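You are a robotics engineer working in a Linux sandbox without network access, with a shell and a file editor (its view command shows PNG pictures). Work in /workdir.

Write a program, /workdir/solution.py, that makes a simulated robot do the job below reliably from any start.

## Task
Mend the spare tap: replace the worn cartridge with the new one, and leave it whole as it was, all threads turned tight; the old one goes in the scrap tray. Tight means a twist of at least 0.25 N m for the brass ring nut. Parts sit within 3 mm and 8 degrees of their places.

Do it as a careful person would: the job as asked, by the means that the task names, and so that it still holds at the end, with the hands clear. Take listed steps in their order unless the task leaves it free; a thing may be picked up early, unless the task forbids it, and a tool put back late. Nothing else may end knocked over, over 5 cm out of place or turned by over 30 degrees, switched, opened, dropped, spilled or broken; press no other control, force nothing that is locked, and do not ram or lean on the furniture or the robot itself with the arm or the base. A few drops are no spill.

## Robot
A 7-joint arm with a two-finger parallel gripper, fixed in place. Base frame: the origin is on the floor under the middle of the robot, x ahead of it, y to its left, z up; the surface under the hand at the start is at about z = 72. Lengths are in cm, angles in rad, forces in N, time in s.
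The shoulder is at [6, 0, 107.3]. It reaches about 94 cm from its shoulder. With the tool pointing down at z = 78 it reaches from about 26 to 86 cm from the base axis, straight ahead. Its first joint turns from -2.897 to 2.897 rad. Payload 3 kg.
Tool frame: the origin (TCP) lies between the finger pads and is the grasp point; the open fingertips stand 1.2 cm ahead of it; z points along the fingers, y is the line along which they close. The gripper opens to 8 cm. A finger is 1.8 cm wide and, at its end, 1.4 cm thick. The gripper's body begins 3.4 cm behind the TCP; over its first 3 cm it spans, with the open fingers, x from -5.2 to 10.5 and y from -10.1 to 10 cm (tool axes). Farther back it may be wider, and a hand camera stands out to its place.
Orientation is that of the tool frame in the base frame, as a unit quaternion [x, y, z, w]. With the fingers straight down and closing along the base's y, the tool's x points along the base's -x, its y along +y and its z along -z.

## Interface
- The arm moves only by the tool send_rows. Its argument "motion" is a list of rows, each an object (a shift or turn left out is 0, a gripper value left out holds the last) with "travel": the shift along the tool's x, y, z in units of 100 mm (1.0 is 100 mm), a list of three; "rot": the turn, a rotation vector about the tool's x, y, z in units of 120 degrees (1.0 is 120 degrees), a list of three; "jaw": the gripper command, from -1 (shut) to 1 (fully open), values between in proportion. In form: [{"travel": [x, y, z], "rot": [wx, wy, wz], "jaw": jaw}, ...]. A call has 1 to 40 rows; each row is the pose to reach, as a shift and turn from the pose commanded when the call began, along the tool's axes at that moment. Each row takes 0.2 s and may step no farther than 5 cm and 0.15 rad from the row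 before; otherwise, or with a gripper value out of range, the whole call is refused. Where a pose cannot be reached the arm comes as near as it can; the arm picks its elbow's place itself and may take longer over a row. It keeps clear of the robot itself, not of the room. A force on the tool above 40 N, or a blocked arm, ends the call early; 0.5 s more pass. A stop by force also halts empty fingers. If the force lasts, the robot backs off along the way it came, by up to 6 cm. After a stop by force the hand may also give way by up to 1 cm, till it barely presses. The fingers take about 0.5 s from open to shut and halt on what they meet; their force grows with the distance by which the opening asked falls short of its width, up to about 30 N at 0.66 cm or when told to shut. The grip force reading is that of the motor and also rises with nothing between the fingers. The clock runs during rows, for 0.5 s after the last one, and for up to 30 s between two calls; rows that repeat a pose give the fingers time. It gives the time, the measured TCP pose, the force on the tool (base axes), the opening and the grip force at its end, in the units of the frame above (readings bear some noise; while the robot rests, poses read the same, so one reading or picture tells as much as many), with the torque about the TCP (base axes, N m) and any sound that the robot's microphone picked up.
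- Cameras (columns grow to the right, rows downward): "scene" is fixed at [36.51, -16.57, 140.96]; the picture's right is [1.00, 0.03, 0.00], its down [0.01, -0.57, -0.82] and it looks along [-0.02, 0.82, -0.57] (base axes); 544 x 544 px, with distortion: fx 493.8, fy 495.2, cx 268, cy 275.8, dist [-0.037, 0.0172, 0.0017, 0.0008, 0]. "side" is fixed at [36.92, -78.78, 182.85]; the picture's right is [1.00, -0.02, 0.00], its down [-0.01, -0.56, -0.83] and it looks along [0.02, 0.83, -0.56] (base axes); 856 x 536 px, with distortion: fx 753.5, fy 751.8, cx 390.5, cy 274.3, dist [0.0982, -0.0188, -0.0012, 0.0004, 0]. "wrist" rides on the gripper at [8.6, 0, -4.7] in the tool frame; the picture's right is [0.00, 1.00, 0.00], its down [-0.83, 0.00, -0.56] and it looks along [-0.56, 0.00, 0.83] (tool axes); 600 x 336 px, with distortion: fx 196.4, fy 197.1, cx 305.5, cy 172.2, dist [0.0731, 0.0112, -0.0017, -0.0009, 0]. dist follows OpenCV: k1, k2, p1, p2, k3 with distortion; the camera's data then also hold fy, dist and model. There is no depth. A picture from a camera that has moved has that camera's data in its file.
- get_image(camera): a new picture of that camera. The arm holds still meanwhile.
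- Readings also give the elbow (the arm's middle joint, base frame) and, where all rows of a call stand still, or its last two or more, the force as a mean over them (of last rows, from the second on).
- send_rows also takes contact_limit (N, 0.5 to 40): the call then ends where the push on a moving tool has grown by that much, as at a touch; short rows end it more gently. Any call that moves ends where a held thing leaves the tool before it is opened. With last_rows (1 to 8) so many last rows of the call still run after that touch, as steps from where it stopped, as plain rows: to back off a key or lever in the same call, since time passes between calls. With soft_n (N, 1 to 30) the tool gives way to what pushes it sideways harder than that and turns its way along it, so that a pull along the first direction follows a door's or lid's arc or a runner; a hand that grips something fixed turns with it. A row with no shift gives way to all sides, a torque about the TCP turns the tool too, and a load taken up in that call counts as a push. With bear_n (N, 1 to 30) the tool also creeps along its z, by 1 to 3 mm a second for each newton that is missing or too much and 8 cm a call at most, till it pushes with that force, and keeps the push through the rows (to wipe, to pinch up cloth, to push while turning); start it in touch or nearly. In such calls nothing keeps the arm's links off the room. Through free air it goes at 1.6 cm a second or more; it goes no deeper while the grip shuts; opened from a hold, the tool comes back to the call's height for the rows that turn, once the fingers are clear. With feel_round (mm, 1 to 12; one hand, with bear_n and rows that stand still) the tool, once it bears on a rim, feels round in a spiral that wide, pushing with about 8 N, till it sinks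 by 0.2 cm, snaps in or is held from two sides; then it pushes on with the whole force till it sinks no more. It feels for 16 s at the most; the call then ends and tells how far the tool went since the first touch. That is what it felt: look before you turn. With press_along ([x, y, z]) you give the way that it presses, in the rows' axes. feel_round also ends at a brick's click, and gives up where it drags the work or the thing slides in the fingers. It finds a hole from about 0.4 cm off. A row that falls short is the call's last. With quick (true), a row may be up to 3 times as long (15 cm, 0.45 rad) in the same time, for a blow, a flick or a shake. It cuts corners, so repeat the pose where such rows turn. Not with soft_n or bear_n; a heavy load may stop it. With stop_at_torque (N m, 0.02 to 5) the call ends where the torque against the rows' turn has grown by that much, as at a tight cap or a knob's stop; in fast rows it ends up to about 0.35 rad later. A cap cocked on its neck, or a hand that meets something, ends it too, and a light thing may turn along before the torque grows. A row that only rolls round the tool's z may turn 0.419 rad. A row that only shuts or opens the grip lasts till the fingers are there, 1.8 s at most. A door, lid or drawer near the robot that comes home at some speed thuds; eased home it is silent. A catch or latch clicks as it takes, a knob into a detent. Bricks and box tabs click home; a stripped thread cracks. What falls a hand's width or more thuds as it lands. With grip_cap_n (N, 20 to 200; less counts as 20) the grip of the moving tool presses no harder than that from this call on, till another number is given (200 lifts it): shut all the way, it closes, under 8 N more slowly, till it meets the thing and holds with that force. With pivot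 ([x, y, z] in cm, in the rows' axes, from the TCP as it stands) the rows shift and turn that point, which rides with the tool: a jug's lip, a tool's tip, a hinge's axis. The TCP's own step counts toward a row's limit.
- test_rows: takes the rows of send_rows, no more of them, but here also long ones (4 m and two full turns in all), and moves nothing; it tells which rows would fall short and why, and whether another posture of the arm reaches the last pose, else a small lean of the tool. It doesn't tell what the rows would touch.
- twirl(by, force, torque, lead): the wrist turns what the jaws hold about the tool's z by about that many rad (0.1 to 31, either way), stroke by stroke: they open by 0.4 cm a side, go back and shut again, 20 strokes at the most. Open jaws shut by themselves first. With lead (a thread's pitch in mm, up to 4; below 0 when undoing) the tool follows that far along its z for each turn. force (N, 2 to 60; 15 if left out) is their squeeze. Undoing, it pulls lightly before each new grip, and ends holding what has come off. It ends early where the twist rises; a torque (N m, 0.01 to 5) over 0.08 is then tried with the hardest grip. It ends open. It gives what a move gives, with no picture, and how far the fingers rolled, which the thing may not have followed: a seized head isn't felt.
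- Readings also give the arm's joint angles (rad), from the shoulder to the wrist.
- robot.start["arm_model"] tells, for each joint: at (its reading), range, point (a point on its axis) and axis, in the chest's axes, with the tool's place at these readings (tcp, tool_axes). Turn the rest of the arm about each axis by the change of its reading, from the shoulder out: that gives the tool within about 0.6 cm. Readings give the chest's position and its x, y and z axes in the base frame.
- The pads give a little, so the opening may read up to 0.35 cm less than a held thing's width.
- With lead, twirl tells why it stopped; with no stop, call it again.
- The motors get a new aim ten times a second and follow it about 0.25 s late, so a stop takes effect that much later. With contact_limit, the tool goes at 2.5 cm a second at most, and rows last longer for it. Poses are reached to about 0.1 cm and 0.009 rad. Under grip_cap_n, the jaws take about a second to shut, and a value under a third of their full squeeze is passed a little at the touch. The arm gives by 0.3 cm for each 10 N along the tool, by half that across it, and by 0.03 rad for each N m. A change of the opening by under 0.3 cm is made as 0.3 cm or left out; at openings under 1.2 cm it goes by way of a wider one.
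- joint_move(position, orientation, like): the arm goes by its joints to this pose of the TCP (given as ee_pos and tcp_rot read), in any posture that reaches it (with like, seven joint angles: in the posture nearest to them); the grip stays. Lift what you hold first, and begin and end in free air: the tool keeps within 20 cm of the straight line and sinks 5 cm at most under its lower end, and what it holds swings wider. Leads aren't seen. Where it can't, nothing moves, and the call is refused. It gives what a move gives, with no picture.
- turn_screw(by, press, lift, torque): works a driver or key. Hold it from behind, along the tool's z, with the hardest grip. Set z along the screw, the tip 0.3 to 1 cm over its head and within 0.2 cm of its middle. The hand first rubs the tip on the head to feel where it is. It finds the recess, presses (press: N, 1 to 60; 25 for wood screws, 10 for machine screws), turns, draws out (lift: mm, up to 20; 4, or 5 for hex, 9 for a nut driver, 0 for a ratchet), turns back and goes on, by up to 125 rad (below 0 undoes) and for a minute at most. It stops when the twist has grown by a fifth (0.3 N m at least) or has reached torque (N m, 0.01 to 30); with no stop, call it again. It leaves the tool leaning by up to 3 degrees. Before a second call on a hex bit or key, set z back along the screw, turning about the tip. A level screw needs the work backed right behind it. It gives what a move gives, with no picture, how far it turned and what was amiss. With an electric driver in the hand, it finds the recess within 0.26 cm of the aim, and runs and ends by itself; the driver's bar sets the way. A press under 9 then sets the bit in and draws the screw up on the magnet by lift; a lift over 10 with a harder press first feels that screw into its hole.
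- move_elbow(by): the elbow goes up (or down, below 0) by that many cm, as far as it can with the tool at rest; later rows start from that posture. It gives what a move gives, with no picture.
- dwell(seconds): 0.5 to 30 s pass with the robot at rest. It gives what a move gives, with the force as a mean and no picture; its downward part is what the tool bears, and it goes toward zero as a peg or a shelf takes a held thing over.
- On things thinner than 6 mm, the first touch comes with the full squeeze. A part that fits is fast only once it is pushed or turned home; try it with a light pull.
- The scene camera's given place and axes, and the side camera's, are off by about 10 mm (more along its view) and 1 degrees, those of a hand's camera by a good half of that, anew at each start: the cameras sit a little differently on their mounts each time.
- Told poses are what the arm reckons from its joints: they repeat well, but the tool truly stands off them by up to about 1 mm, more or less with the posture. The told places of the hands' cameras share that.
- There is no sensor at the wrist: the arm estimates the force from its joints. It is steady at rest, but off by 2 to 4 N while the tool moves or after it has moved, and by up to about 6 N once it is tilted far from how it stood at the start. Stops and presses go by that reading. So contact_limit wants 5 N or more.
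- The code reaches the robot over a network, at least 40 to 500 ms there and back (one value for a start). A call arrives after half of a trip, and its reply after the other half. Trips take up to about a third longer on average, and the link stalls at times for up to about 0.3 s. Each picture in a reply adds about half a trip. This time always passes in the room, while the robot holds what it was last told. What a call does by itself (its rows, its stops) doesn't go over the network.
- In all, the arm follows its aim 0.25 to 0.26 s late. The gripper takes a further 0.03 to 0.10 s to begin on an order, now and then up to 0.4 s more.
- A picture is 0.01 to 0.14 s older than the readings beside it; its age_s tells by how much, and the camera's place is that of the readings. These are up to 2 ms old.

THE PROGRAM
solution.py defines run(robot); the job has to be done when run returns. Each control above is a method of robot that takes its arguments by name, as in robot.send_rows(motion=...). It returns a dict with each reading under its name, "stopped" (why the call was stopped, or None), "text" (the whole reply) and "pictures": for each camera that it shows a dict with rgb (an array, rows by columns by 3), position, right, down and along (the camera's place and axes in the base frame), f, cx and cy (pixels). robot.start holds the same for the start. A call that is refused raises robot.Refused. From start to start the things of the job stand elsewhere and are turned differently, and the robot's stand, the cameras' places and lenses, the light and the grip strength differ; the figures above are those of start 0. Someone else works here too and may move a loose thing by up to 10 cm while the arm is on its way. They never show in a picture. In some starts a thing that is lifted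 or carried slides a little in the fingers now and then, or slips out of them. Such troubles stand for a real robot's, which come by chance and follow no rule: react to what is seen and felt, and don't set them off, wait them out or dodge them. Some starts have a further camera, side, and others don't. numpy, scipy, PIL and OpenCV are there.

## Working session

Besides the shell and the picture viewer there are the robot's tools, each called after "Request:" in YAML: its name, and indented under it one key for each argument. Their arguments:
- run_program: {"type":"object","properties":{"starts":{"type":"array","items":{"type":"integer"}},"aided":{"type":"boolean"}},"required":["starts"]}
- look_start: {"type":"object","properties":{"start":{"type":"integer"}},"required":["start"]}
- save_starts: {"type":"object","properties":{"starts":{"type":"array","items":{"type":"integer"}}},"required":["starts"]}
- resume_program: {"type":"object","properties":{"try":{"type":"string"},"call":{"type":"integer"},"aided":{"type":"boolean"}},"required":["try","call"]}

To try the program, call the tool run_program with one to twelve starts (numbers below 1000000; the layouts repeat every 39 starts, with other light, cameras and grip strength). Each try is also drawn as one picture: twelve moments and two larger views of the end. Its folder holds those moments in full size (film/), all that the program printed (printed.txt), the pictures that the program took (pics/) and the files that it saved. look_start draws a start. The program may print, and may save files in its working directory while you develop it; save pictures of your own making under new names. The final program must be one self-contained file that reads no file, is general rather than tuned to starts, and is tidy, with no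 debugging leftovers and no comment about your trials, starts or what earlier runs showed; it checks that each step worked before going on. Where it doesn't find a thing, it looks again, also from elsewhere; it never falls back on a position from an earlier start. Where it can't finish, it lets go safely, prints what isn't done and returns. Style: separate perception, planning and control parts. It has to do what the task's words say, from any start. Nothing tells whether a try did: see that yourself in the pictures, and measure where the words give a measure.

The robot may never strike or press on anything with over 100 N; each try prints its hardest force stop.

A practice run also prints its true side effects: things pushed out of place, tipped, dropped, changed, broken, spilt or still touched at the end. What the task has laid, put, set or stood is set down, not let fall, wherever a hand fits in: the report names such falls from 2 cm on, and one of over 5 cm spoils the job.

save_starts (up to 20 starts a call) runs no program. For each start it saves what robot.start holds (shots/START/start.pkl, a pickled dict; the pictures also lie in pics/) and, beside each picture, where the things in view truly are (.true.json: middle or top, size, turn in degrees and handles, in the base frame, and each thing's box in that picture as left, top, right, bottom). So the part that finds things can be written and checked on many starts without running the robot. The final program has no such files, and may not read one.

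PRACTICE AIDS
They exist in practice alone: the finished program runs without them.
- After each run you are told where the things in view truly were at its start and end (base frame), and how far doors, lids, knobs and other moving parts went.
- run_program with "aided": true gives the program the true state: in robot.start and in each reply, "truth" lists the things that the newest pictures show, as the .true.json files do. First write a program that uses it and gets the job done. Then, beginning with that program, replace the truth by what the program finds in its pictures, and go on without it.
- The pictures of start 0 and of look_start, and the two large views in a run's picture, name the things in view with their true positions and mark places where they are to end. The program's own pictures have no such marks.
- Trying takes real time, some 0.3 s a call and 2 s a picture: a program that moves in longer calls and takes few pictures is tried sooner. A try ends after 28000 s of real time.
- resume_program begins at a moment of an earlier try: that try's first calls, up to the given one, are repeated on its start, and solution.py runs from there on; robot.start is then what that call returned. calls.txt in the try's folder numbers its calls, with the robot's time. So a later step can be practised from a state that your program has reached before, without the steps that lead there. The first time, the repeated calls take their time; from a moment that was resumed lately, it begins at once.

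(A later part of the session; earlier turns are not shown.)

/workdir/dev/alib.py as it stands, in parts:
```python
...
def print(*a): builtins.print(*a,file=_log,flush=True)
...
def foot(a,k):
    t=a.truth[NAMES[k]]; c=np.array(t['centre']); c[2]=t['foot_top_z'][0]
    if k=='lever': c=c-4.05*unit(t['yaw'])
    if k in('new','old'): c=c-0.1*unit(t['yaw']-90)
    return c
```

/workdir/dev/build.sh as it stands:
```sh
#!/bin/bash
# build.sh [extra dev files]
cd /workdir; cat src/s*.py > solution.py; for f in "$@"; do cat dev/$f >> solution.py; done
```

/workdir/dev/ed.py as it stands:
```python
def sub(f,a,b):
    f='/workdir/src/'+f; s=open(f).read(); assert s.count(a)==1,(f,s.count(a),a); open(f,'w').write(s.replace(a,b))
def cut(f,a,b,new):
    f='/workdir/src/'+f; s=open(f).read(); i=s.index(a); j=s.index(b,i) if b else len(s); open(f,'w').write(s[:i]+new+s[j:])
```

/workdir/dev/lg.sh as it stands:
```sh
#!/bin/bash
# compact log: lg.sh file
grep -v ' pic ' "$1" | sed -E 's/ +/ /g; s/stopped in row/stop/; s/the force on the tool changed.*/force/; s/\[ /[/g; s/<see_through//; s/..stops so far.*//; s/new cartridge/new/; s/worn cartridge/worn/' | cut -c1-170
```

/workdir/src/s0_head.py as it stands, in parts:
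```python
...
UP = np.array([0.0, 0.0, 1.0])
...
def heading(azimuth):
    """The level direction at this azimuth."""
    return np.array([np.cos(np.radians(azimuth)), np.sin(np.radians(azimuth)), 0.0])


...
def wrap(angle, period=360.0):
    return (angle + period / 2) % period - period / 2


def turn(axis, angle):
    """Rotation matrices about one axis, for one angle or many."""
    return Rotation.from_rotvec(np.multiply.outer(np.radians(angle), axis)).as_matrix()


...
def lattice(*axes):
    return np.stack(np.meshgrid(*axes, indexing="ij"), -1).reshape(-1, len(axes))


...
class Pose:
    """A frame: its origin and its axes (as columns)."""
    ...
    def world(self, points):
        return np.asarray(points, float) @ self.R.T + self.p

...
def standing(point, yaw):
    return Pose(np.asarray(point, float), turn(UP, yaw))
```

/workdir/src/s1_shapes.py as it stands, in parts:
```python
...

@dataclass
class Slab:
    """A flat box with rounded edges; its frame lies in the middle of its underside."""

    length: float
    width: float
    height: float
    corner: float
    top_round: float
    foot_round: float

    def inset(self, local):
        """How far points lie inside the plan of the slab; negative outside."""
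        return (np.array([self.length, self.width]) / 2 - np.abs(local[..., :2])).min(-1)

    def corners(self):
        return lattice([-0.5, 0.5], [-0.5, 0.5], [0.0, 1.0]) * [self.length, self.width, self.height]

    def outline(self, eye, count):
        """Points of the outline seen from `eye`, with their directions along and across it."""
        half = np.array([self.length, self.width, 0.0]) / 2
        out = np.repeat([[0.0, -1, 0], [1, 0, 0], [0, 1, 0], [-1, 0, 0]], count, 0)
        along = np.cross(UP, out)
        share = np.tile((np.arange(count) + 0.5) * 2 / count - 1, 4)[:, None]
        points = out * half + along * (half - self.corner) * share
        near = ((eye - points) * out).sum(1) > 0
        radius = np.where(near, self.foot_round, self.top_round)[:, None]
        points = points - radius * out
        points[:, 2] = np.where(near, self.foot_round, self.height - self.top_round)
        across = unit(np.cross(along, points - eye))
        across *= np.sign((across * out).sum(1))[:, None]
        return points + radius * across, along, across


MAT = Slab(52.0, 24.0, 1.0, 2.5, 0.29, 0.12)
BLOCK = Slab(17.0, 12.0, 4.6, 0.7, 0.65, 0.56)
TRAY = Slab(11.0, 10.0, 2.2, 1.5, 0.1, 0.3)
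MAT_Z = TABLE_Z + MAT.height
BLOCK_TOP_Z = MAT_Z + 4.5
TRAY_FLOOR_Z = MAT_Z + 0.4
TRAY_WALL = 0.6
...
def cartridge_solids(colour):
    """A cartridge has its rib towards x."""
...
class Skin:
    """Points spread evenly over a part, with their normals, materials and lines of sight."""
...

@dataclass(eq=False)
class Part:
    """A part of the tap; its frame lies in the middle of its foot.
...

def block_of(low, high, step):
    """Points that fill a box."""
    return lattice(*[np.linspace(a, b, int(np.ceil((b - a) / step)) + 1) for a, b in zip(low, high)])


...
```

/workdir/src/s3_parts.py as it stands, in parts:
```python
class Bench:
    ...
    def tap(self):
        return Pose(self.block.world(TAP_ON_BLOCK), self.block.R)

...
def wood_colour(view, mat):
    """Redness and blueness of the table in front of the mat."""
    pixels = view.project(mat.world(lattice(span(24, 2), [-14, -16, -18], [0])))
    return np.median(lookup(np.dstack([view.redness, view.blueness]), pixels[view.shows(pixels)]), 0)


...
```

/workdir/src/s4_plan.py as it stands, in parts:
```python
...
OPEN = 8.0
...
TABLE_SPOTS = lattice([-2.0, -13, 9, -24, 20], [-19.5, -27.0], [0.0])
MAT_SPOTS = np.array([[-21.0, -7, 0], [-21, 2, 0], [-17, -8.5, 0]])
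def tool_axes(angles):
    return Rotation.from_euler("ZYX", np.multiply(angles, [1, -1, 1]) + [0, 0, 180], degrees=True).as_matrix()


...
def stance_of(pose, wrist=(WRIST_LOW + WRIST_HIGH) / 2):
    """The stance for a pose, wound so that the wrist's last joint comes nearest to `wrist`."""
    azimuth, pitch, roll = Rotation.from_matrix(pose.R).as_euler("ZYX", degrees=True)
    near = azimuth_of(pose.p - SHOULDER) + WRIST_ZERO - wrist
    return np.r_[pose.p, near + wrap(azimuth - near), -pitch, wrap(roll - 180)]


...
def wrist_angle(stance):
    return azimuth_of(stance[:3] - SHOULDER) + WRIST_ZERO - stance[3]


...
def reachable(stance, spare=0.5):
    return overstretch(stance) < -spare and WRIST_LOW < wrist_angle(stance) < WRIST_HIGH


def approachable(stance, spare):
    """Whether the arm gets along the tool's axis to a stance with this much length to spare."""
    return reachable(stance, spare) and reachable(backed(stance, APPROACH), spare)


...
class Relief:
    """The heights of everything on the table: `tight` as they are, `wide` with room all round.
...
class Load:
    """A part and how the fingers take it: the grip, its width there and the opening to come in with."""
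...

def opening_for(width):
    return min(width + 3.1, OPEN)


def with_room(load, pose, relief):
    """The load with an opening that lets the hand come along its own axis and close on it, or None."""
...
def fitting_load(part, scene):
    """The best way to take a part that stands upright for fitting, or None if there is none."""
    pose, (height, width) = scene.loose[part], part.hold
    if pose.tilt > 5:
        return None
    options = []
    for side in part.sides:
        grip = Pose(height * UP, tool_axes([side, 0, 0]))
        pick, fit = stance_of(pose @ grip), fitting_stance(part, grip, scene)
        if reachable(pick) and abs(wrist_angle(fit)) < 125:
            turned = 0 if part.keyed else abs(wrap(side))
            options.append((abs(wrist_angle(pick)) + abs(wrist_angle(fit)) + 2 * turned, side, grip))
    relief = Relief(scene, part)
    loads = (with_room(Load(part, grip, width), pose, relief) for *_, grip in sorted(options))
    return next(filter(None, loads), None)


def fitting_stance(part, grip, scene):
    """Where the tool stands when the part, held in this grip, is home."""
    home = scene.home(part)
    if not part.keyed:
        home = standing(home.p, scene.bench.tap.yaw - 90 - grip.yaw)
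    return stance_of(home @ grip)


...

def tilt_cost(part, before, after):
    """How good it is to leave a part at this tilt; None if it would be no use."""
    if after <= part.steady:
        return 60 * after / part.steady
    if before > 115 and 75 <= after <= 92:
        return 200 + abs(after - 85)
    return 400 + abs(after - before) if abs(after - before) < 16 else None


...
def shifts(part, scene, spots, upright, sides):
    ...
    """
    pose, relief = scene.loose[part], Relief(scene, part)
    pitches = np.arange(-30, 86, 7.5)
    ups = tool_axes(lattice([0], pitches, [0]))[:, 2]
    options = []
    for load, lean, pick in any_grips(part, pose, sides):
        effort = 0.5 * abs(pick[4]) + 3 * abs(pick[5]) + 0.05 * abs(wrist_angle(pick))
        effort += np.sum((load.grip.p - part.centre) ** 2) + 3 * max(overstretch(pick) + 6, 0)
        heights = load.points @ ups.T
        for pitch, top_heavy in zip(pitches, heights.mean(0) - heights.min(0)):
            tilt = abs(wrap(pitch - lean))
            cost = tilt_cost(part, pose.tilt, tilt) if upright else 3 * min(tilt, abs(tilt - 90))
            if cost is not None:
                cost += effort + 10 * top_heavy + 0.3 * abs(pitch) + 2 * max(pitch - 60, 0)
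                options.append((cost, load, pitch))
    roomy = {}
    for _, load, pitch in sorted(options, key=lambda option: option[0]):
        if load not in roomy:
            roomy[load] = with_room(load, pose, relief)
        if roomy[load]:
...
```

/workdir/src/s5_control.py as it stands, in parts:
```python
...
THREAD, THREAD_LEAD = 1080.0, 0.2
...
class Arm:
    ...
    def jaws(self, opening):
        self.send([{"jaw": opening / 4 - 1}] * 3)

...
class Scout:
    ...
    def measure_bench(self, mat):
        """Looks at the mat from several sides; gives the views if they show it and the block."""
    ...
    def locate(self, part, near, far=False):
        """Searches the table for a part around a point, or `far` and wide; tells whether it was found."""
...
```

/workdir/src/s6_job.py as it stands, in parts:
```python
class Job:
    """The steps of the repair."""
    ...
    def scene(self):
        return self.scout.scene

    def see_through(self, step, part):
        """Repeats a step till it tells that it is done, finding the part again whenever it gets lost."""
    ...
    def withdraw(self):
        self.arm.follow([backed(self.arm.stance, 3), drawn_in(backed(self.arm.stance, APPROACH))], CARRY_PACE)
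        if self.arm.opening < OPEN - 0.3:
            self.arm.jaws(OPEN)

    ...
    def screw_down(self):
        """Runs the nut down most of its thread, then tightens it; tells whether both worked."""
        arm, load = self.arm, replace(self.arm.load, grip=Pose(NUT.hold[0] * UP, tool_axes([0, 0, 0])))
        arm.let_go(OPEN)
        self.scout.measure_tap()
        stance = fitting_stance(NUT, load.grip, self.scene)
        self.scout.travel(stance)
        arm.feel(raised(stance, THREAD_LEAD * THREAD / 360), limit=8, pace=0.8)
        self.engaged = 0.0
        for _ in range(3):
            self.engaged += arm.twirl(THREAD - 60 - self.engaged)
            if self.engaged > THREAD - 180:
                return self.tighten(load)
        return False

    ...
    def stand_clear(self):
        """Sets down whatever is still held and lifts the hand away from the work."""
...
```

Request:
run_program:
  starts: [159,160,161,162,163,164,165,166,167,168,169,170]

```text
start 159: the program ran to its end; ended at 495 s after 208 calls; force stops 0; side effects: none; picture: runs/058_start159/film.png
truly, at the start (base frame, cm): new cartridge middle [33.4, 69.2, 76.5], turned 31.0 degrees; chrome dome middle [44.2, 64.0, 85.5], turned -45.0 degrees; chrome lever middle [47.1, 61.1, 89.0], turned -45.0 degrees; scrap tray top [55.2, 44.5, 73.4], turned -45.0 degrees
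truly, at the end (base frame, cm): new cartridge middle [44.1, 63.9, 85.7], turned -45.0 degrees; chrome dome middle [44.1, 64.0, 85.5], turned -47.0 degrees; chrome lever middle [47.0, 61.1, 89.0], turned -45.0 degrees; worn cartridge middle [55.2, 44.5, 76.9], turned 0.0 degrees; scrap tray top [55.2, 44.5, 73.4], turned -45.0 degrees; spare tap middle [47.8, 60.3, 79.3], turned -45.0 degrees; green work board middle [45.6, 62.6, 72.5], turned -45.0 degrees; scrap tray middle [55.2, 44.5, 74.1], turned -45.0 degrees
Done: take off the lever
Done: take off the dome
Done: take off the ring nut
Done: put the worn cartridge in the scrap tray
Done: fit the new cartridge
Done: fit the ring nut
Done: fit the dome
Done: fit the lever

start 160: the program ran to its end; ended at 449 s after 217 calls; force stops 0; side effects: none; picture: runs/058_start160/film.png
truly, at the start (base frame, cm): new cartridge middle [36.7, 67.5, 76.5], turned -79.0 degrees; chrome dome middle [47.7, 60.5, 85.5], turned -45.0 degrees; chrome lever middle [50.6, 57.6, 89.0], turned -45.0 degrees; scrap tray top [58.7, 41.0, 73.4], turned -45.0 degrees
truly, at the end (base frame, cm): new cartridge middle [47.7, 60.5, 85.7], turned -45.0 degrees; chrome dome middle [47.8, 60.6, 85.5], turned -45.0 degrees; chrome lever middle [50.7, 57.7, 89.0], turned -44.0 degrees; worn cartridge middle [58.7, 41.0, 76.9], turned 0.0 degrees; scrap tray top [58.7, 41.0, 73.4], turned -45.0 degrees; spare tap middle [51.4, 56.8, 79.3], turned -45.0 degrees; green work board middle [49.2, 59.1, 72.5], turned -45.0 degrees; scrap tray middle [58.7, 41.0, 74.1], turned -45.0 degrees
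Done: take off the lever
Done: take off the dome
Done: take off the ring nut
Done: put the worn cartridge in the scrap tray
Done: fit the new cartridge
Done: fit the ring nut
Done: fit the dome
Done: fit the lever

start 161: the program ran to its end; ended at 454 s after 225 calls; force stops 0; side effects: none; picture: runs/058_start161/film.png
truly, at the start (base frame, cm): new cartridge middle [33.7, 68.3, 76.5], turned 116.0 degrees; chrome dome middle [44.2, 64.0, 85.5], turned -45.0 degrees; chrome lever middle [47.1, 61.1, 89.0], turned -45.0 degrees; scrap tray top [55.2, 44.5, 73.4], turned -45.0 degrees
truly, at the end (base frame, cm): new cartridge middle [43.8, 63.8, 85.7], turned -44.0 degrees; chrome dome middle [43.8, 63.9, 85.5], turned -45.0 degrees; chrome lever middle [46.8, 61.1, 89.0], turned -44.0 degrees; worn cartridge middle [55.1, 44.4, 76.9], turned 0.0 degrees; scrap tray top [55.2, 44.5, 73.4], turned -45.0 degrees; spare tap middle [47.6, 60.3, 79.3], turned -44.0 degrees; green work board middle [45.6, 62.6, 72.5], turned -45.0 degrees; scrap tray middle [55.2, 44.5, 74.1], turned -45.0 degrees
Done: take off the lever
Done: take off the dome
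Done: take off the ring nut
Done: put the worn cartridge in the scrap tray
Done: fit the new cartridge
Done: fit the ring nut
Done: fit the dome
Done: fit the lever

start 162: the program ran to its end; ended at 410 s after 199 calls; force stops 0; side effects: none; picture: runs/058_start162/film.png
truly, at the start (base frame, cm): new cartridge middle [43.9, 69.1, 76.5], turned 64.0 degrees; chrome dome middle [54.8, 60.5, 85.5], turned -45.0 degrees; chrome lever middle [57.7, 57.6, 89.0], turned -45.0 degrees; scrap tray top [65.8, 41.0, 73.4], turned -45.0 degrees
truly, at the end (base frame, cm): new cartridge middle [54.6, 60.5, 85.7], turned -46.0 degrees; chrome dome middle [54.7, 60.5, 85.5], turned -45.0 degrees; chrome lever middle [57.6, 57.6, 89.0], turned -45.0 degrees; worn cartridge middle [65.9, 41.1, 76.9], turned 0.0 degrees; scrap tray top [65.8, 41.0, 73.4], turned -45.0 degrees; spare tap middle [58.4, 56.8, 79.3], turned -45.0 degrees; green work board middle [56.2, 59.0, 72.5], turned -45.0 degrees; scrap tray middle [65.8, 41.0, 74.1], turned -45.0 degrees
Done: take off the lever
Done: take off the dome
Done: take off the ring nut
Done: put the worn cartridge in the scrap tray
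Done: fit the new cartridge
Done: fit the ring nut
Done: fit the dome
Done: fit the lever

start 163: the program ran to its end; ended at 602 s after 189 calls; force stops 0; side effects: none; picture: runs/058_start163/film.png
truly, at the start (base frame, cm): new cartridge middle [38.8, 58.7, 76.5], turned 113.0 degrees; chrome dome middle [51.3, 49.9, 85.5], turned -45.0 degrees; chrome lever middle [54.1, 47.0, 89.0], turned -45.0 degrees; scrap tray top [62.2, 30.4, 73.4], turned -45.0 degrees
truly, at the end (base frame, cm): new cartridge middle [38.8, 58.7, 76.5], turned 113.0 degrees; chrome dome middle [51.3, 49.8, 85.5], turned -45.0 degrees; chrome lever middle [53.6, 32.5, 74.4], turned -132.0 degrees; worn cartridge middle [51.2, 49.8, 85.7], turned -45.0 degrees; scrap tray top [62.7, 29.9, 73.4], turned -44.0 degrees; spare tap middle [55.0, 46.1, 79.3], turned -45.0 degrees; green work board middle [52.7, 48.4, 72.5], turned -45.0 degrees; scrap tray middle [62.7, 29.9, 74.1], turned -44.0 degrees
Stopped: the lever would not go where it should. Not done: take off the lever; take off the dome; take off the ring nut; put the worn cartridge in the scrap tray; fit the new cartridge; fit the ring nut; fit the dome; fit the lever

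start 164: the program ran to its end; ended at 484 s after 220 calls; force stops 0; side effects: none; picture: runs/058_start164/film.png
truly, at the start (base frame, cm): new cartridge middle [34.3, 54.0, 76.5], turned -5.0 degrees; chrome dome middle [47.7, 46.3, 85.5], turned -45.0 degrees; chrome lever middle [50.6, 43.4, 89.0], turned -45.0 degrees; scrap tray top [58.7, 26.9, 73.4], turned -45.0 degrees
truly, at the end (base frame, cm): new cartridge middle [47.6, 46.3, 85.7], turned -45.0 degrees; chrome dome middle [47.7, 46.4, 85.5], turned -45.0 degrees; chrome lever middle [50.6, 43.5, 89.0], turned -45.0 degrees; worn cartridge middle [58.7, 26.9, 76.9], turned 0.0 degrees; scrap tray top [58.7, 26.9, 73.4], turned -45.0 degrees; spare tap middle [51.4, 42.6, 79.3], turned -45.0 degrees; green work board middle [49.1, 44.9, 72.5], turned -45.0 degrees; scrap tray middle [58.7, 26.9, 74.1], turned -45.0 degrees
Done: take off the lever
Done: take off the dome
Done: take off the ring nut
Done: put the worn cartridge in the scrap tray
Done: fit the new cartridge
Done: fit the ring nut
Done: fit the dome
Done: fit the lever

start 165: the program ran to its end; ended at 463 s after 195 calls; force stops 0; side effects: none; picture: runs/058_start165/film.png
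truly, at the start (base frame, cm): new cartridge middle [28.7, 63.0, 76.5], turned -17.0 degrees; chrome dome middle [40.7, 53.4, 85.5], turned -45.0 degrees; chrome lever middle [43.5, 50.5, 89.0], turned -45.0 degrees; scrap tray top [51.6, 33.9, 73.4], turned -45.0 degrees; scrap tray middle [51.6, 33.9, 74.1], turned -45.0 degrees; spare tap middle [44.4, 49.7, 79.3], turned -45.0 degrees; green work board middle [42.1, 52.0, 72.5], turned -45.0 degrees
truly, at the end (base frame, cm): new cartridge middle [40.6, 53.4, 85.7], turned -44.0 degrees; chrome dome middle [40.6, 53.4, 85.5], turned -46.0 degrees; chrome lever middle [43.5, 50.6, 89.0], turned -44.0 degrees; worn cartridge middle [51.8, 34.0, 76.9], turned 0.0 degrees; scrap tray top [51.6, 33.9, 73.4], turned -45.0 degrees; spare tap middle [44.3, 49.7, 79.3], turned -45.0 degrees; green work board middle [42.1, 52.0, 72.5], turned -45.0 degrees; scrap tray middle [51.6, 33.9, 74.1], turned -45.0 degrees
Done: take off the lever
Done: take off the dome
Done: take off the ring nut
Done: put the worn cartridge in the scrap tray
Done: fit the new cartridge
Done: fit the ring nut
Done: fit the dome
Done: fit the lever

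start 166: the program ran to its end; ended at 447 s after 208 calls; force stops 0; side effects: none; picture: runs/058_start166/film.png
truly, at the start (base frame, cm): new cartridge middle [44.9, 64.6, 76.5], turned -5.0 degrees; chrome dome middle [58.3, 56.9, 85.5], turned -45.0 degrees; chrome lever middle [61.2, 54.0, 89.0], turned -45.0 degrees; scrap tray top [69.3, 37.5, 73.4], turned -45.0 degrees
truly, at the end (base frame, cm): new cartridge middle [58.2, 57.0, 85.7], turned -45.0 degrees; chrome dome middle [58.2, 57.1, 85.5], turned -45.0 degrees; chrome lever middle [61.1, 54.1, 89.0], turned -46.0 degrees; worn cartridge middle [69.4, 37.5, 76.9], turned 0.0 degrees; scrap tray top [69.3, 37.5, 73.4], turned -45.0 degrees; spare tap middle [61.9, 53.3, 79.3], turned -46.0 degrees; green work board middle [59.8, 55.5, 72.5], turned -45.0 degrees; scrap tray middle [69.3, 37.5, 74.1], turned -45.0 degrees
Done: take off the lever
Done: take off the dome
Done: take off the ring nut
Done: put the worn cartridge in the scrap tray
Done: fit the new cartridge
Done: fit the ring nut
Done: fit the dome
Done: fit the lever

start 167: the program ran to its end; ended at 891 s after 347 calls; force stops 0; side effects: none; picture: runs/058_start167/film.png
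truly, at the start (base frame, cm): new cartridge middle [32.5, 72.8, 76.5], turned 130.0 degrees; chrome dome middle [44.2, 64.0, 85.5], turned -45.0 degrees; chrome lever middle [47.1, 61.1, 89.0], turned -45.0 degrees; scrap tray top [55.2, 44.5, 73.4], turned -45.0 degrees
truly, at the end (base frame, cm): new cartridge middle [44.2, 63.9, 85.7], turned -47.0 degrees; chrome dome middle [44.2, 64.0, 85.5], turned -48.0 degrees; chrome lever middle [47.0, 61.0, 89.0], turned -48.0 degrees; worn cartridge middle [55.3, 44.6, 76.9], turned 0.0 degrees; scrap tray top [55.2, 44.5, 73.4], turned -45.0 degrees; spare tap middle [47.8, 60.1, 79.3], turned -47.0 degrees; green work board middle [45.6, 62.6, 72.5], turned -45.0 degrees; scrap tray middle [55.2, 44.5, 74.1], turned -45.0 degrees
Done: take off the lever
Done: take off the dome
Done: take off the ring nut
Done: put the worn cartridge in the scrap tray
Done: fit the new cartridge
Done: fit the ring nut
Done: fit the dome
Done: fit the lever

start 168: the program ran to its end; ended at 459 s after 199 calls; force stops 0; side effects: none; picture: runs/058_start168/film.png
truly, at the start (base frame, cm): new cartridge middle [26.0, 72.7, 76.5], turned -3.0 degrees; chrome dome middle [40.7, 60.5, 85.5], turned -45.0 degrees; chrome lever middle [43.5, 57.6, 89.0], turned -45.0 degrees; scrap tray top [51.6, 41.0, 73.4], turned -45.0 degrees; scrap tray middle [51.6, 41.0, 74.1], turned -45.0 degrees
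truly, at the end (base frame, cm): new cartridge middle [40.5, 60.5, 85.7], turned -46.0 degrees; chrome dome middle [40.6, 60.5, 85.5], turned -45.0 degrees; chrome lever middle [43.5, 57.6, 89.0], turned -45.0 degrees; worn cartridge middle [51.7, 41.3, 76.9], turned 0.0 degrees; scrap tray top [51.6, 41.0, 73.4], turned -45.0 degrees; spare tap middle [44.3, 56.8, 79.3], turned -45.0 degrees; green work board middle [42.1, 59.1, 72.5], turned -45.0 degrees; scrap tray middle [51.6, 41.0, 74.1], turned -45.0 degrees
Done: take off the lever
Done: take off the dome
Done: take off the ring nut
Done: put the worn cartridge in the scrap tray
Done: fit the new cartridge
Done: fit the ring nut
Done: fit the dome
Done: fit the lever

start 169: the program ran to its end; ended at 696 s after 278 calls; force stops 0; side effects: none; picture: runs/058_start169/film.png
truly, at the start (base frame, cm): new cartridge middle [38.1, 67.2, 76.5], turned 118.0 degrees; chrome dome middle [51.3, 56.9, 85.5], turned -45.0 degrees; chrome lever middle [54.1, 54.0, 89.0], turned -45.0 degrees; scrap tray top [62.2, 37.5, 73.4], turned -45.0 degrees
truly, at the end (base frame, cm): new cartridge middle [51.2, 56.9, 85.7], turned -45.0 degrees; chrome dome middle [51.3, 56.9, 85.5], turned 169.0 degrees; chrome lever middle [54.1, 54.1, 89.0], turned -45.0 degrees; worn cartridge middle [62.3, 37.5, 76.9], turned 0.0 degrees; scrap tray top [62.2, 37.5, 73.4], turned -45.0 degrees; spare tap middle [55.0, 53.2, 79.3], turned -45.0 degrees; green work board middle [52.7, 55.5, 72.5], turned -45.0 degrees; scrap tray middle [62.2, 37.5, 74.1], turned -45.0 degrees
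Done: take off the lever
Done: take off the dome
Done: take off the ring nut
Done: put the worn cartridge in the scrap tray
Done: fit the new cartridge
Done: fit the ring nut
Done: fit the dome
Done: fit the lever

start 170: the program ran to its end; ended at 515 s after 245 calls; force stops 0; side effects: none; picture: runs/058_start170/film.png
truly, at the start (base frame, cm): new cartridge middle [25.8, 78.6, 76.5], turned -149.0 degrees; chrome dome middle [40.7, 67.5, 85.5], turned -45.0 degrees; chrome lever middle [43.5, 64.7, 89.0], turned -45.0 degrees; scrap tray top [51.6, 48.1, 73.4], turned -45.0 degrees
truly, at the end (base frame, cm): new cartridge middle [40.4, 67.5, 85.7], turned -45.0 degrees; chrome dome middle [40.5, 67.6, 85.5], turned -46.0 degrees; chrome lever middle [43.4, 64.7, 89.0], turned -46.0 degrees; worn cartridge middle [51.6, 48.0, 76.9], turned 0.0 degrees; scrap tray top [51.6, 48.1, 73.4], turned -45.0 degrees; spare tap middle [44.2, 63.8, 79.3], turned -46.0 degrees; green work board middle [42.1, 66.1, 72.5], turned -45.0 degrees; scrap tray middle [51.6, 48.1, 74.1], turned -45.0 degrees
Done: take off the lever
Done: take off the dome
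Done: take off the ring nut
Done: put the worn cartridge in the scrap tray
Done: fit the new cartridge
Done: fit the ring nut
Done: fit the dome
Done: fit the lever
```

```bash
cd /workdir; dev/lg.sh runs/058_start163/log.txt | head -90 | cut -c1-160
```

```text
 3 t4 travel<measure_bench<survey n12 [1.96 -7.99 105.01] [228 0 0] q3 13 q7 -0 F[0 2 -1] w 8.00 
 5 t6 travel<measure_bench<survey n5 [0.03 -8.07 94.96] [225 0 0] q3 13 q7 6 F[-1 1 0] w 8.00 
 7 t10 travel<measure_bench<survey n16 [-3.05 0.09 101. ] [316 0 0] q3 25 q7 -78 F[0 0 0] w 8.00 
 9 t14 travel<measure_bench<survey n15 [0.08 -0.1 99.97] [225 0 0] q3 9 q7 5 F[0 0 2] w 8.00 
 11 t18 travel<measure_bench<survey n14 [-0.06 0.1 100.07] [135 0 0] q3 -3 q7 91 F[1 -1 0] w 8.00 
 13 t25 travel<look_round<locate n7 [-15.17 -2.66 95.44] [161 0 0] q3 5 q7 82 F[-1 0 -1] w 8.00 
 15 t30 travel<look_round<locate n19 [-15.08 -2.63 95.5 ] [281 0 0] q3 23 q7 -32 F[0 0 0] w 8.00 
 17 t35 travel<look_round<locate n19 [-15.17 -2.57 95.48] [401 0 0] q3 43 q7 -144 F[-1 0 1] w 8.00 
 ## look_round support 11.1 tilt 0 2.2s
 ## locate new at [-15.07 -2.56 0.01] yaw 24 tilt 0 rib True 2.2s
 ## survey tap [51.29 49.84 73. ] yaw -44.8 mount [0.14 -0.28 0.37 -0.01 0. -0. ] bare 13; new at [-15.07 -2.56 0.01] yaw 24 tilt 0 rib True 7.5s
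 19 t43 travel<measure_tap<take_off n27 [-0.03 0.06 96.01] [225 0 0] q3 13 q7 7 F[0 1 0] w 8.00 
 ## measure_tap tap [51.28 49.83 73. ] yaw -44.9 0.1s
 21 t47 travel<take_off<set_aside n15 [0.05 -0.04 93.01] [315 0 0] q3 25 q7 -78 F[0 0 0] w 8.00 
 22 t50 feel<take_off<set_aside n7 [-0.07 -0.02 88.66] [315 0 0] q3 23 q7 -77 F[0 0 0] w 8.00 
 23 t51 jaws<close_on<take_off n3 [-0.07 0.01 88.67] [315 0 0] q3 23 q7 -77 F[1 0 0] w 4.38 
 24 t53 pull_free<take_off<set_aside n5 [-0.05 0.03 89.54] [315 0 0] q3 24 q7 -77 F[0 0 -1] w 4.38 ['heard: pop']
 25 t55 travel<land<put_down n21 [-0.02 -4.29 93.15] [315 0 0] q3 26 q7 -78 F[0 1 1] w 0.00 stop 5: the held thing left the tool; the commande ['heard: thud']
 ## set_aside LOST [48.24 46.8 93.15]
 26 t56 withdraw<recover n5 [-0.03 -4.38 100.14] [315 0 0] q3 28 q7 -80 F[1 1 0] w 0.00 
 27 t58 jaws<withdraw<recover n3 [-0.03 -4.38 100.13] [315 0 0] q3 28 q7 -80 F[1 1 0] w 8.00 
 28 t62 travel<look_round<locate n13 [-0.03 -4.31 95.53] [388 0 0] q3 37 q7 -147 F[0 0 0] w 8.00 
 30 t66 travel<look_round<locate n19 [0.05 -4.21 95.51] [268 0 0] q3 19 q7 -34 F[-1 0 0] w 8.00 
 32 t71 travel<look_round<locate n19 [-0.06 -4.35 95.47] [148 0 0] q3 3 q7 81 F[-1 -1 1] w 8.00 
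 ## look_round support 6.3 tilt 76 5.4s
 34 t79 travel<look_round<locate n6 [13.85 -6.67 95.55] [135 0 0] q3 -3 q7 79 F[-1 -1 1] w 8.00 
 36 t84 travel<look_round<locate n19 [13.76 -6.66 95.49] [255 0 0] q3 11 q7 -36 F[0 0 0] w 8.00 
 38 t88 travel<look_round<locate n19 [13.8 -6.65 95.49] [375 0 0] q3 29 q7 -151 F[0 1 0] w 8.00 
 ## look_round support 10.5 tilt 97 5.3s
 ## locate lever at [11.47 -6.85 2.45] yaw -132 tilt 97 rib True 10.6s
 ## clear_round lever False LOST? 0.0s
 ## set_aside LOST [56.09 35.59 75.19]
 40 t99 withdraw<recover n5 [13.86 -6.73 102.49] [375 0 0] q3 31 q7 -154 F[-1 0 -1] w 8.00 
 41 t100 travel<look_round<locate n4 [13.44 -6.68 95.5 ] [376 0 0] q3 29 q7 -151 F[1 -1 1] w 8.00 
 43 t106 travel<look_round<locate n19 [13.45 -6.69 95.56] [255 0 0] q3 13 q7 -36 F[1 1 0] w 8.00 
 45 t110 travel<look_round<locate n19 [13.38 -6.68 95.53] [135 0 0] q3 -2 q7 79 F[0 1 0] w 8.00 
 ## look_round support 10.5 tilt 92 4.7s
 ## locate lever at [11.51 -6.72 2.28] yaw -132 tilt 92 rib True 4.7s
 ## clear_round lever False LOST? 0.0s
 ## set_aside LOST [56.2 35.63 75.2 ]
 47 t121 withdraw<recover n5 [13.38 -6.73 102.43] [135 0 0] q3 -2 q7 80 F[0 0 0] w 8.00 
 48 t122 travel<look_round<locate n4 [13.55 -6.53 95.57] [135 0 0] q3 -5 q7 79 F[-1 0 0] w 8.00 
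 50 t127 travel<look_round<locate n19 [13.46 -6.62 95.44] [255 0 0] q3 12 q7 -37 F[0 0 -1] w 8.00 
 52 t132 travel<look_round<locate n19 [13.58 -6.59 95.49] [375 0 0] q3 30 q7 -151 F[-1 0 0] w 8.00 
 ## look_round support 10.9 tilt 93 4.4s
 ## locate lever at [11.57 -6.88 2.31] yaw -132 tilt 93 rib True 4.4s
 ## clear_round lever False LOST? 0.0s
 ## set_aside LOST [56.12 35.47 75.2 ]
 54 t142 withdraw<recover n5 [13.5 -6.59 102.52] [375 0 0] q3 32 q7 -153 F[0 1 0] w 8.00 
 55 t143 travel<look_round<locate n4 [13.52 -6.76 95.45] [375 0 0] q3 30 q7 -151 F[0 0 1] w 8.00 
 57 t148 travel<look_round<locate n19 [13.61 -6.78 95.57] [255 0 0] q3 14 q7 -36 F[1 0 0] w 8.00 
 59 t153 travel<look_round<locate n19 [13.61 -6.77 95.49] [135 0 0] q3 -4 q7 79 F[0 0 0] w 8.00 
 ## look_round support 10.8 tilt 95 4.5s
 ## locate lever at [11.52 -6.89 2.37] yaw -132 tilt 95 rib True 4.5s
 ## clear_round lever False LOST? 0.0s
 ## set_aside LOST [56.09 35.51 75.21]
 61 t163 withdraw<recover n5 [13.62 -6.84 102.46] [135 0 0] q3 -4 q7 79 F[0 0 -1] w 8.00 
 62 t164 travel<look_round<locate n4 [13.45 -6.65 95.58] [135 0 0] q3 -4 q7 80 F[0 0 0] w 8.00 
 64 t169 travel<look_round<locate n19 [13.5 -6.8 95.43] [255 0 0] q3 13 q7 -36 F[0 0 -1] w 8.00 
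 66 t174 travel<look_round<locate n19 [13.51 -6.78 95.48] [375 0 0] q3 29 q7 -152 F[0 0 0] w 8.00 
 ## look_round support 9.7 tilt 105 4.4s
 ## locate lever at [11.36 -6.85 2.71] yaw -131 tilt 105 rib True 4.4s
 ## clear_round lever False LOST? 0.0s
 ## set_aside LOST [55.99 35.73 75.2 ]
 68 t184 withdraw<recover n5 [13.5 -6.76 102.5 ] [375 0 0] q3 30 q7 -154 F[0 1 0] w 8.00 
 69 t186 travel<look_round<locate n4 [13.3 -6.63 95.45] [376 0 0] q3 29 q7 -151 F[-1 0 0] w 8.00 
 71 t190 travel<look_round<locate n19 [13.32 -6.68 95.53] [256 0 0] q3 13 q7 -37 F[0 0 -1] w 8.00 
 73 t195 travel<look_round<locate n19 [13.32 -6.68 95.52] [135 0 0] q3 -2 q7 79 F[0 0 0] w 8.00 
 ## look_round support 7.1 tilt 104 5.1s
 ## locate lever at [15.33 -5.89 2.77] yaw -109 tilt 104 rib True 5.1s
 ## clear_round lever False LOST? 0.0s
 ## set_aside LOST [56.19 35.56 75.28]
 75 t211 withdraw<recover n5 [13.2 -6.67 102.49] [136 0 0] q3 -2 q7 80 F[1 0 -1] w 8.00 
 76 t212 travel<look_round<locate n4 [13.62 -6.73 95.56] [135 0 0] q3 -2 q7 80 F[-1 0 -1] w 8.00 
 78 t217 travel<look_round<locate n19 [13.55 -6.59 95.49] [255 0 0] q3 12 q7 -36 F[-1 0 -2] w 8.00 
 80 t222 travel<look_round<locate n19 [13.53 -6.68 95.49] [375 0 0] q3 30 q7 -151 F[0 0 0] w 8.00 
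 ## look_round support 10.7 tilt 95 5.6s
 ## locate lever at [11.52 -6.92 2.35] yaw -132 tilt 95 rib True 5.6s
 ## clear_round lever False LOST? 0.0s
 ## set_aside LOST [56.07 35.5 75.19]
 82 t233 withdraw<recover n5 [13.55 -6.6 102.49] [375 0 0] q3 32 q7 -153 F[0 0 0] w 8.00 
 83 t235 travel<look_round<locate n4 [13.49 -6.83 95.5 ] [375 0 0] q3 30 q7 -151 F[-1 0 -1] w 8.00 
 85 t240 travel<look_round<locate n19 [13.52 -6.75 95.5 ] [256 0 0] q3 14 q7 -36 F[0 -1 -1] w 8.00 
 87 t245 travel<look_round<locate n19 [13.5 -6.79 95.47] [135 0 0] q3 -3 q7 80 F[0 0 0] w 8.00 
 ## look_round support 10.9 tilt 93 5.2s
 ## locate lever at [11.53 -6.86 2.31] yaw -132 tilt 93 rib True 5.2s
 ## clear_round lever False LOST? 0.0s
 ## set_aside LOST [56.12 35.52 75.2 ]
 89 t257 withdraw<recover n5 [13.51 -6.81 102.49] [135 0 0] q3 -3 q7 80 F[0 -2 0] w 8.00 
 90 t258 travel<look_round<locate n4 [13.5 -6.72 95.55] [135 0 0] q3 -3 q7 79 F[0 0 0] w 8.00 
```

View /workdir/runs/058_start163/film.png

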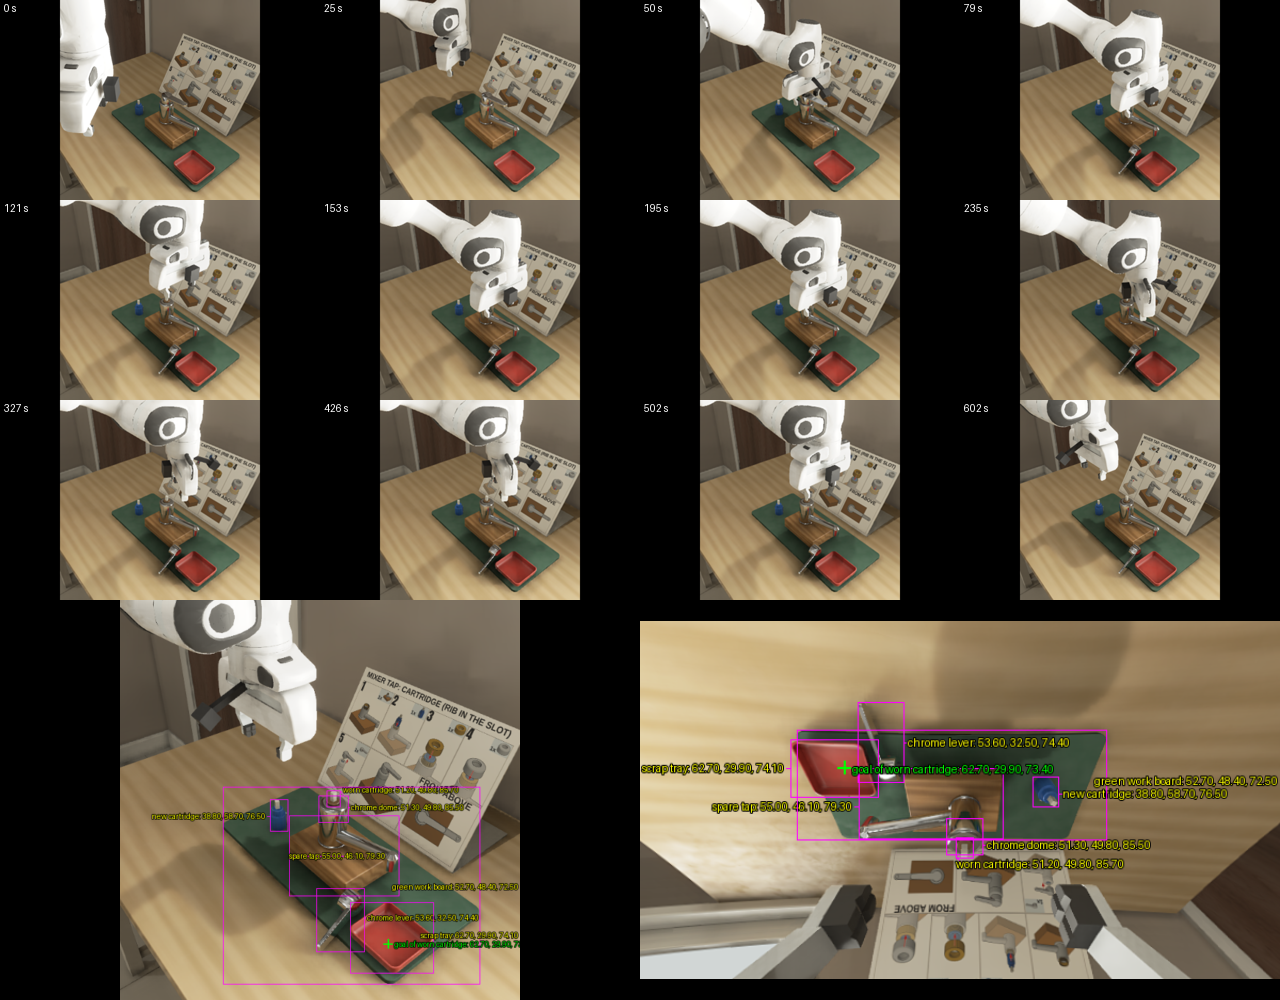

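```bash
cd /workdir; grep -n "other_holds\|lean" src/*.py; cat dev/ed.py; sed -n 36,42p runs/058_start163/calls.txt
```

```text
src/s1_shapes.py:137:    which the fingers take it for fitting, from one of its `sides`; `other_holds` serve to move it
src/s1_shapes.py:149:    other_holds: tuple
src/s1_shapes.py:160:                 other_holds=((0, 2.4, 3.5), (0, 5.2, 2.4), (0, 6.6, 1.05)), steady=12.0)
src/s1_shapes.py:164:           other_holds=((0, 1.6, 4.9), (0, 0.95, 4.9), (0, 0.25, 4.9)), steady=35.0)
src/s1_shapes.py:166:            other_holds=((0, 1.7, 5.5), (0, 0.85, 5.5)), steady=35.0)
src/s1_shapes.py:168:             other_holds=((0, 1.75, 4.4), (0, 0.8, 4.4), (4.0, 2.8, 2.3)), steady=25.0)
src/s3_parts.py:198:    leans = [(azimuth, tilt) for tilt in np.arange(0, 181, 22.5)
src/s3_parts.py:201:    turns = Rotation.from_euler("ZYZ", [(*lean, roll) for lean in leans for roll in rolls], degrees=True)
src/s4_plan.py:265:    """Grips across a part as it lies, from these sides of it, each with the tool's lean to the part and its stance."""
src/s4_plan.py:266:    leans = np.arange(-180, 180, 7.5)
src/s4_plan.py:267:    for (x, height, width), side in product(part.other_holds, sides):
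src/s4_plan.py:268:        for lean, axes in zip(leans, tool_axes(lattice([side], leans, [0]))):
src/s4_plan.py:272:                yield Load(part, grip, width), lean, stance
src/s4_plan.py:299:    for load, lean, pick in any_grips(part, pose, sides):
src/s4_plan.py:304:            tilt = abs(wrap(pitch - lean))
src/s6_job.py:91:        holds = [part.hold] + [(height, width) for x, height, width in part.other_holds if x == 0]
def sub(f,a,b):
    f='/workdir/src/'+f; s=open(f).read(); assert s.count(a)==1,(f,s.count(a),a); open(f,'w').write(s.replace(a,b))
def cut(f,a,b,new):
    f='/workdir/src/'+f; s=open(f).read(); i=s.index(a); j=s.index(b,i) if b else len(s); open(f,'w').write(s[:i]+new+s[j:])
36 83.5 s send_rows
37 83.7 s get_image
38 88.3 s send_rows
39 88.5 s get_image
40 99.0 s send_rows
41 100.5 s send_rows
42 100.7 s get_image
```

```bash
cd /workdir; cp -r src src_bak_058; cd dev; python - <<'EOF'
from ed import *
cut('s1_shapes.py', '@dataclass(eq=False)\nclass Part:', 'def block_of', '''@dataclass
class Hold:
    """A place where the fingers can take a part, and its width there.

    They close across the part's z, or with a `roll` of 90 along it.
    """

    height: float
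    width: float
    x: float = 0.0
    roll: float = 0.0

    def grip(self, axes):
        return Pose(np.array([self.x, 0.0, self.height]), turn([1, 0, 0], self.roll) @ axes)


@dataclass(eq=False)
class Part:
    """A part of the tap; its frame lies in the middle of its foot.

    `middle` is the height of its bulk, `seat` that of its foot over the tap's when it is home,
    and `key` the azimuth that it must have on the tap, if any. For fitting it is taken by `hold`,
    from one of its `sides`; `other_holds` serve to move it. Let go, it rights itself from a tilt
    of up to `steady`.
    """

    name: str
    solids: object
    middle: float
    seat: float
    key: object
    hold: Hold
    sides: range
    other_holds: tuple
    steady: float

    def __post_init__(self):
        self.coarse, self.fine = Skin(self.solids, 0.6), Skin(self.solids, 0.22)
        self.centre = self.middle * UP
        self.radius = np.linalg.norm(self.fine.points - self.centre, axis=1).max()
        self.keyed = self.key is not None


CARTRIDGE = dict(middle=2.2, seat=9.2, key=-90.0, hold=Hold(6.35, 0.9), sides=range(0, 360, 90),
                 other_holds=(Hold(2.4, 3.5), Hold(5.2, 2.4), Hold(6.6, 1.05)), steady=12.0)
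WORN = Part("worn cartridge", cartridge_solids("brown"), **CARTRIDGE)
NEW = Part("new cartridge", cartridge_solids("blue"), **CARTRIDGE)
NUT = Part("ring nut", nut_solids, middle=0.95, seat=11.3, key=None, hold=Hold(1.7, 4.9), sides=range(0, 360, 15),
           other_holds=(Hold(1.6, 4.9), Hold(0.95, 4.9), Hold(0.25, 4.9)), steady=35.0)
DOME = Part("dome", dome_solids, middle=1.3, seat=11.2, key=None, hold=Hold(1.85, 5.5), sides=range(0, 360, 15),
            other_holds=(Hold(1.7, 5.5), Hold(0.85, 5.5)), steady=35.0)
LEVER = Part("lever", lever_solids, middle=2.0, seat=13.85, key=0.0, hold=Hold(1.75, 4.4), sides=range(0, 360, 180),
             other_holds=(Hold(1.75, 4.4), Hold(0.8, 4.4), Hold(2.8, 2.3, x=4), Hold(3.1, 0.6, x=6, roll=90)),
             steady=25.0)


''')
sub('s4_plan.py', '''    pose, (height, width) = scene.loose[part], part.hold
''', '''    pose = scene.loose[part]
''')
sub('s4_plan.py', '''        grip = Pose(height * UP, tool_axes([side, 0, 0]))
''', '''        grip = part.hold.grip(tool_axes([side, 0, 0]))
''')
sub('s4_plan.py', 'Load(part, grip, width), pose, relief) for', 'Load(part, grip, part.hold.width), pose, relief) for')
cut('s4_plan.py', '    """Grips across a part as it lies', 'def tilt_cost', '''    """Ways to take a part as it lies, from these sides of it, each with its stance."""
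    all_axes = tool_axes(lattice(sides, np.arange(-180, 180, 7.5), [0]))
    for hold, axes in product(part.other_holds, all_axes):
        grip = hold.grip(axes)
        tool = pose @ grip
        if tool.R[2, 2] < -0.35 and abs(tool.R[2, 1]) < 0.45 and approachable(stance := stance_of(tool), 0.2):
            yield Load(part, grip, hold.width), stance


''')
sub('s4_plan.py', 'for load, lean, pick in any_grips', 'for load, pick in any_grips')
sub('s4_plan.py', '''        heights = load.points @ ups.T
        for pitch, top_heavy in zip(pitches, heights.mean(0) - heights.min(0)):
            tilt = abs(wrap(pitch - lean))
''', '''        heights, tilts = load.points @ ups.T, np.degrees(np.arccos(np.clip(ups @ load.grip.R[2], -1, 1)))
        for pitch, tilt, top_heavy in zip(pitches, tilts, heights.mean(0) - heights.min(0)):
''')
sub('s6_job.py', '''        holds = [part.hold] + [(height, width) for x, height, width in part.other_holds if x == 0]
        loads = [Load(part, Pose(height * UP, tool_axes([0, 0, 0])), width) for height, width in holds]
''', '''        loads = [from_above(part, hold) for hold in (part.hold, *part.other_holds) if hold.x == 0]
''')
sub('s6_job.py', '''self.arm, replace(self.arm.load, grip=Pose(NUT.hold[0] * UP, tool_axes([0, 0, 0])))
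''', '''self.arm, from_above(NUT, NUT.hold)
''')
sub('s4_plan.py', '''def opening_for(width):''', '''def from_above(part, hold, side=0):
    return Load(part, hold.grip(tool_axes([side, 0, 0])), hold.width)


def opening_for(width):''')
cut('s4_plan.py', '    options = []\n    for side in part.sides:', 'def fitting_stance', '''    options = []
    for side in part.sides:
        load = from_above(part, part.hold, side)
        pick, fit = stance_of(pose @ load.grip), fitting_stance(part, load.grip, scene)
        if reachable(pick) and abs(wrist_angle(fit)) < 125:
            turned = 0 if part.keyed else abs(wrap(side))
            options.append((abs(wrist_angle(pick)) + abs(wrist_angle(fit)) + 2 * turned, side, load))
    relief = Relief(scene, part)
    return next(filter(None, (with_room(load, pose, relief) for *_, load in sorted(options))), None)


''')
EOF
cd ..; grep -n "\.hold\b\|\.hold\[" src/*.py
cat > dev/resume.py <<'EOF'


# ---- development: begin in the middle of a job ----
def _run(robot):
    job = Job(robot); cfg = eval(open('/workdir/dev/resume.cfg').read())
    if cfg.get('open'): job.arm.jaws(OPEN); job.withdraw()
    job.scout.scene = None
    mat = standing(np.r_[cfg['tap'], 72] + 2 * heading(-45), -45)
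    views = job.scout.measure_bench(mat); sc = job.scene
    job.scout.wood = wood_colour(views[0], sc.bench.mat)
    sc.bare = list(sc.bench.mat.world(TABLE_SPOTS)) + list(sc.bench.mat.world(MAT_SPOTS))
    sc.stack = cfg['stack']; job.engaged = cfg.get('engaged', THREAD)
    for part, (u, v, z, yaw) in cfg['loose'].items(): sc.loose[part] = standing(sc.bench.tap.world([u, v, z]), yaw)
    sc.rib_seen = True
    for part, uv in cfg.get('locate', {}).items(): job.scout.locate(part, sc.bench.tap.world([*uv, 0]))
    for name, part in cfg['steps']:
        job.see_through(getattr(job, name), part); print('Done', name, part.name)
    job.stand_clear()
EOF
echo "dict(tap=[51.3,49.9], stack=[WORN,NUT,DOME], loose={NEW:(-15,-2.6,0,24)}, locate={LEVER:(13,-6.7)}, steps=[('set_aside',LEVER)])" > dev/resume.cfg
dev/build.sh proxy.py resume.py; python -c "import solution"
```

```text
src/s4_plan.py:212:        load = from_above(part, part.hold, side)
src/s6_job.py:91:        loads = [from_above(part, hold) for hold in (part.hold, *part.other_holds) if hold.x == 0]
src/s6_job.py:264:        arm, load = self.arm, from_above(NUT, NUT.hold)
```

Request:
resume_program:
  try: "058_start163"
  call: 39
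  aided: true

```text
start 163: the program ran to its end; ended at 378 s after 120 calls; force stops 0; side effects: none; picture: runs/059_start163/film.png
truly, at the start (base frame, cm): new cartridge middle [38.8, 58.7, 76.5], turned 113.0 degrees; chrome dome middle [51.3, 49.9, 85.5], turned -45.0 degrees; chrome lever middle [54.1, 47.0, 89.0], turned -45.0 degrees; scrap tray top [62.2, 30.4, 73.4], turned -45.0 degrees
truly, at the end (base frame, cm): new cartridge middle [38.8, 58.7, 76.5], turned 113.0 degrees; chrome dome middle [51.3, 49.8, 85.5], turned -45.0 degrees; chrome lever middle [48.4, 26.4, 74.2], turned -31.0 degrees; worn cartridge middle [51.2, 49.8, 85.7], turned -45.0 degrees; scrap tray top [62.7, 29.9, 73.4], turned -44.0 degrees; spare tap middle [55.0, 46.1, 79.3], turned -45.0 degrees; green work board middle [52.7, 48.4, 72.5], turned -45.0 degrees; scrap tray middle [62.7, 29.9, 74.1], turned -44.0 degrees
Done set_aside lever
```

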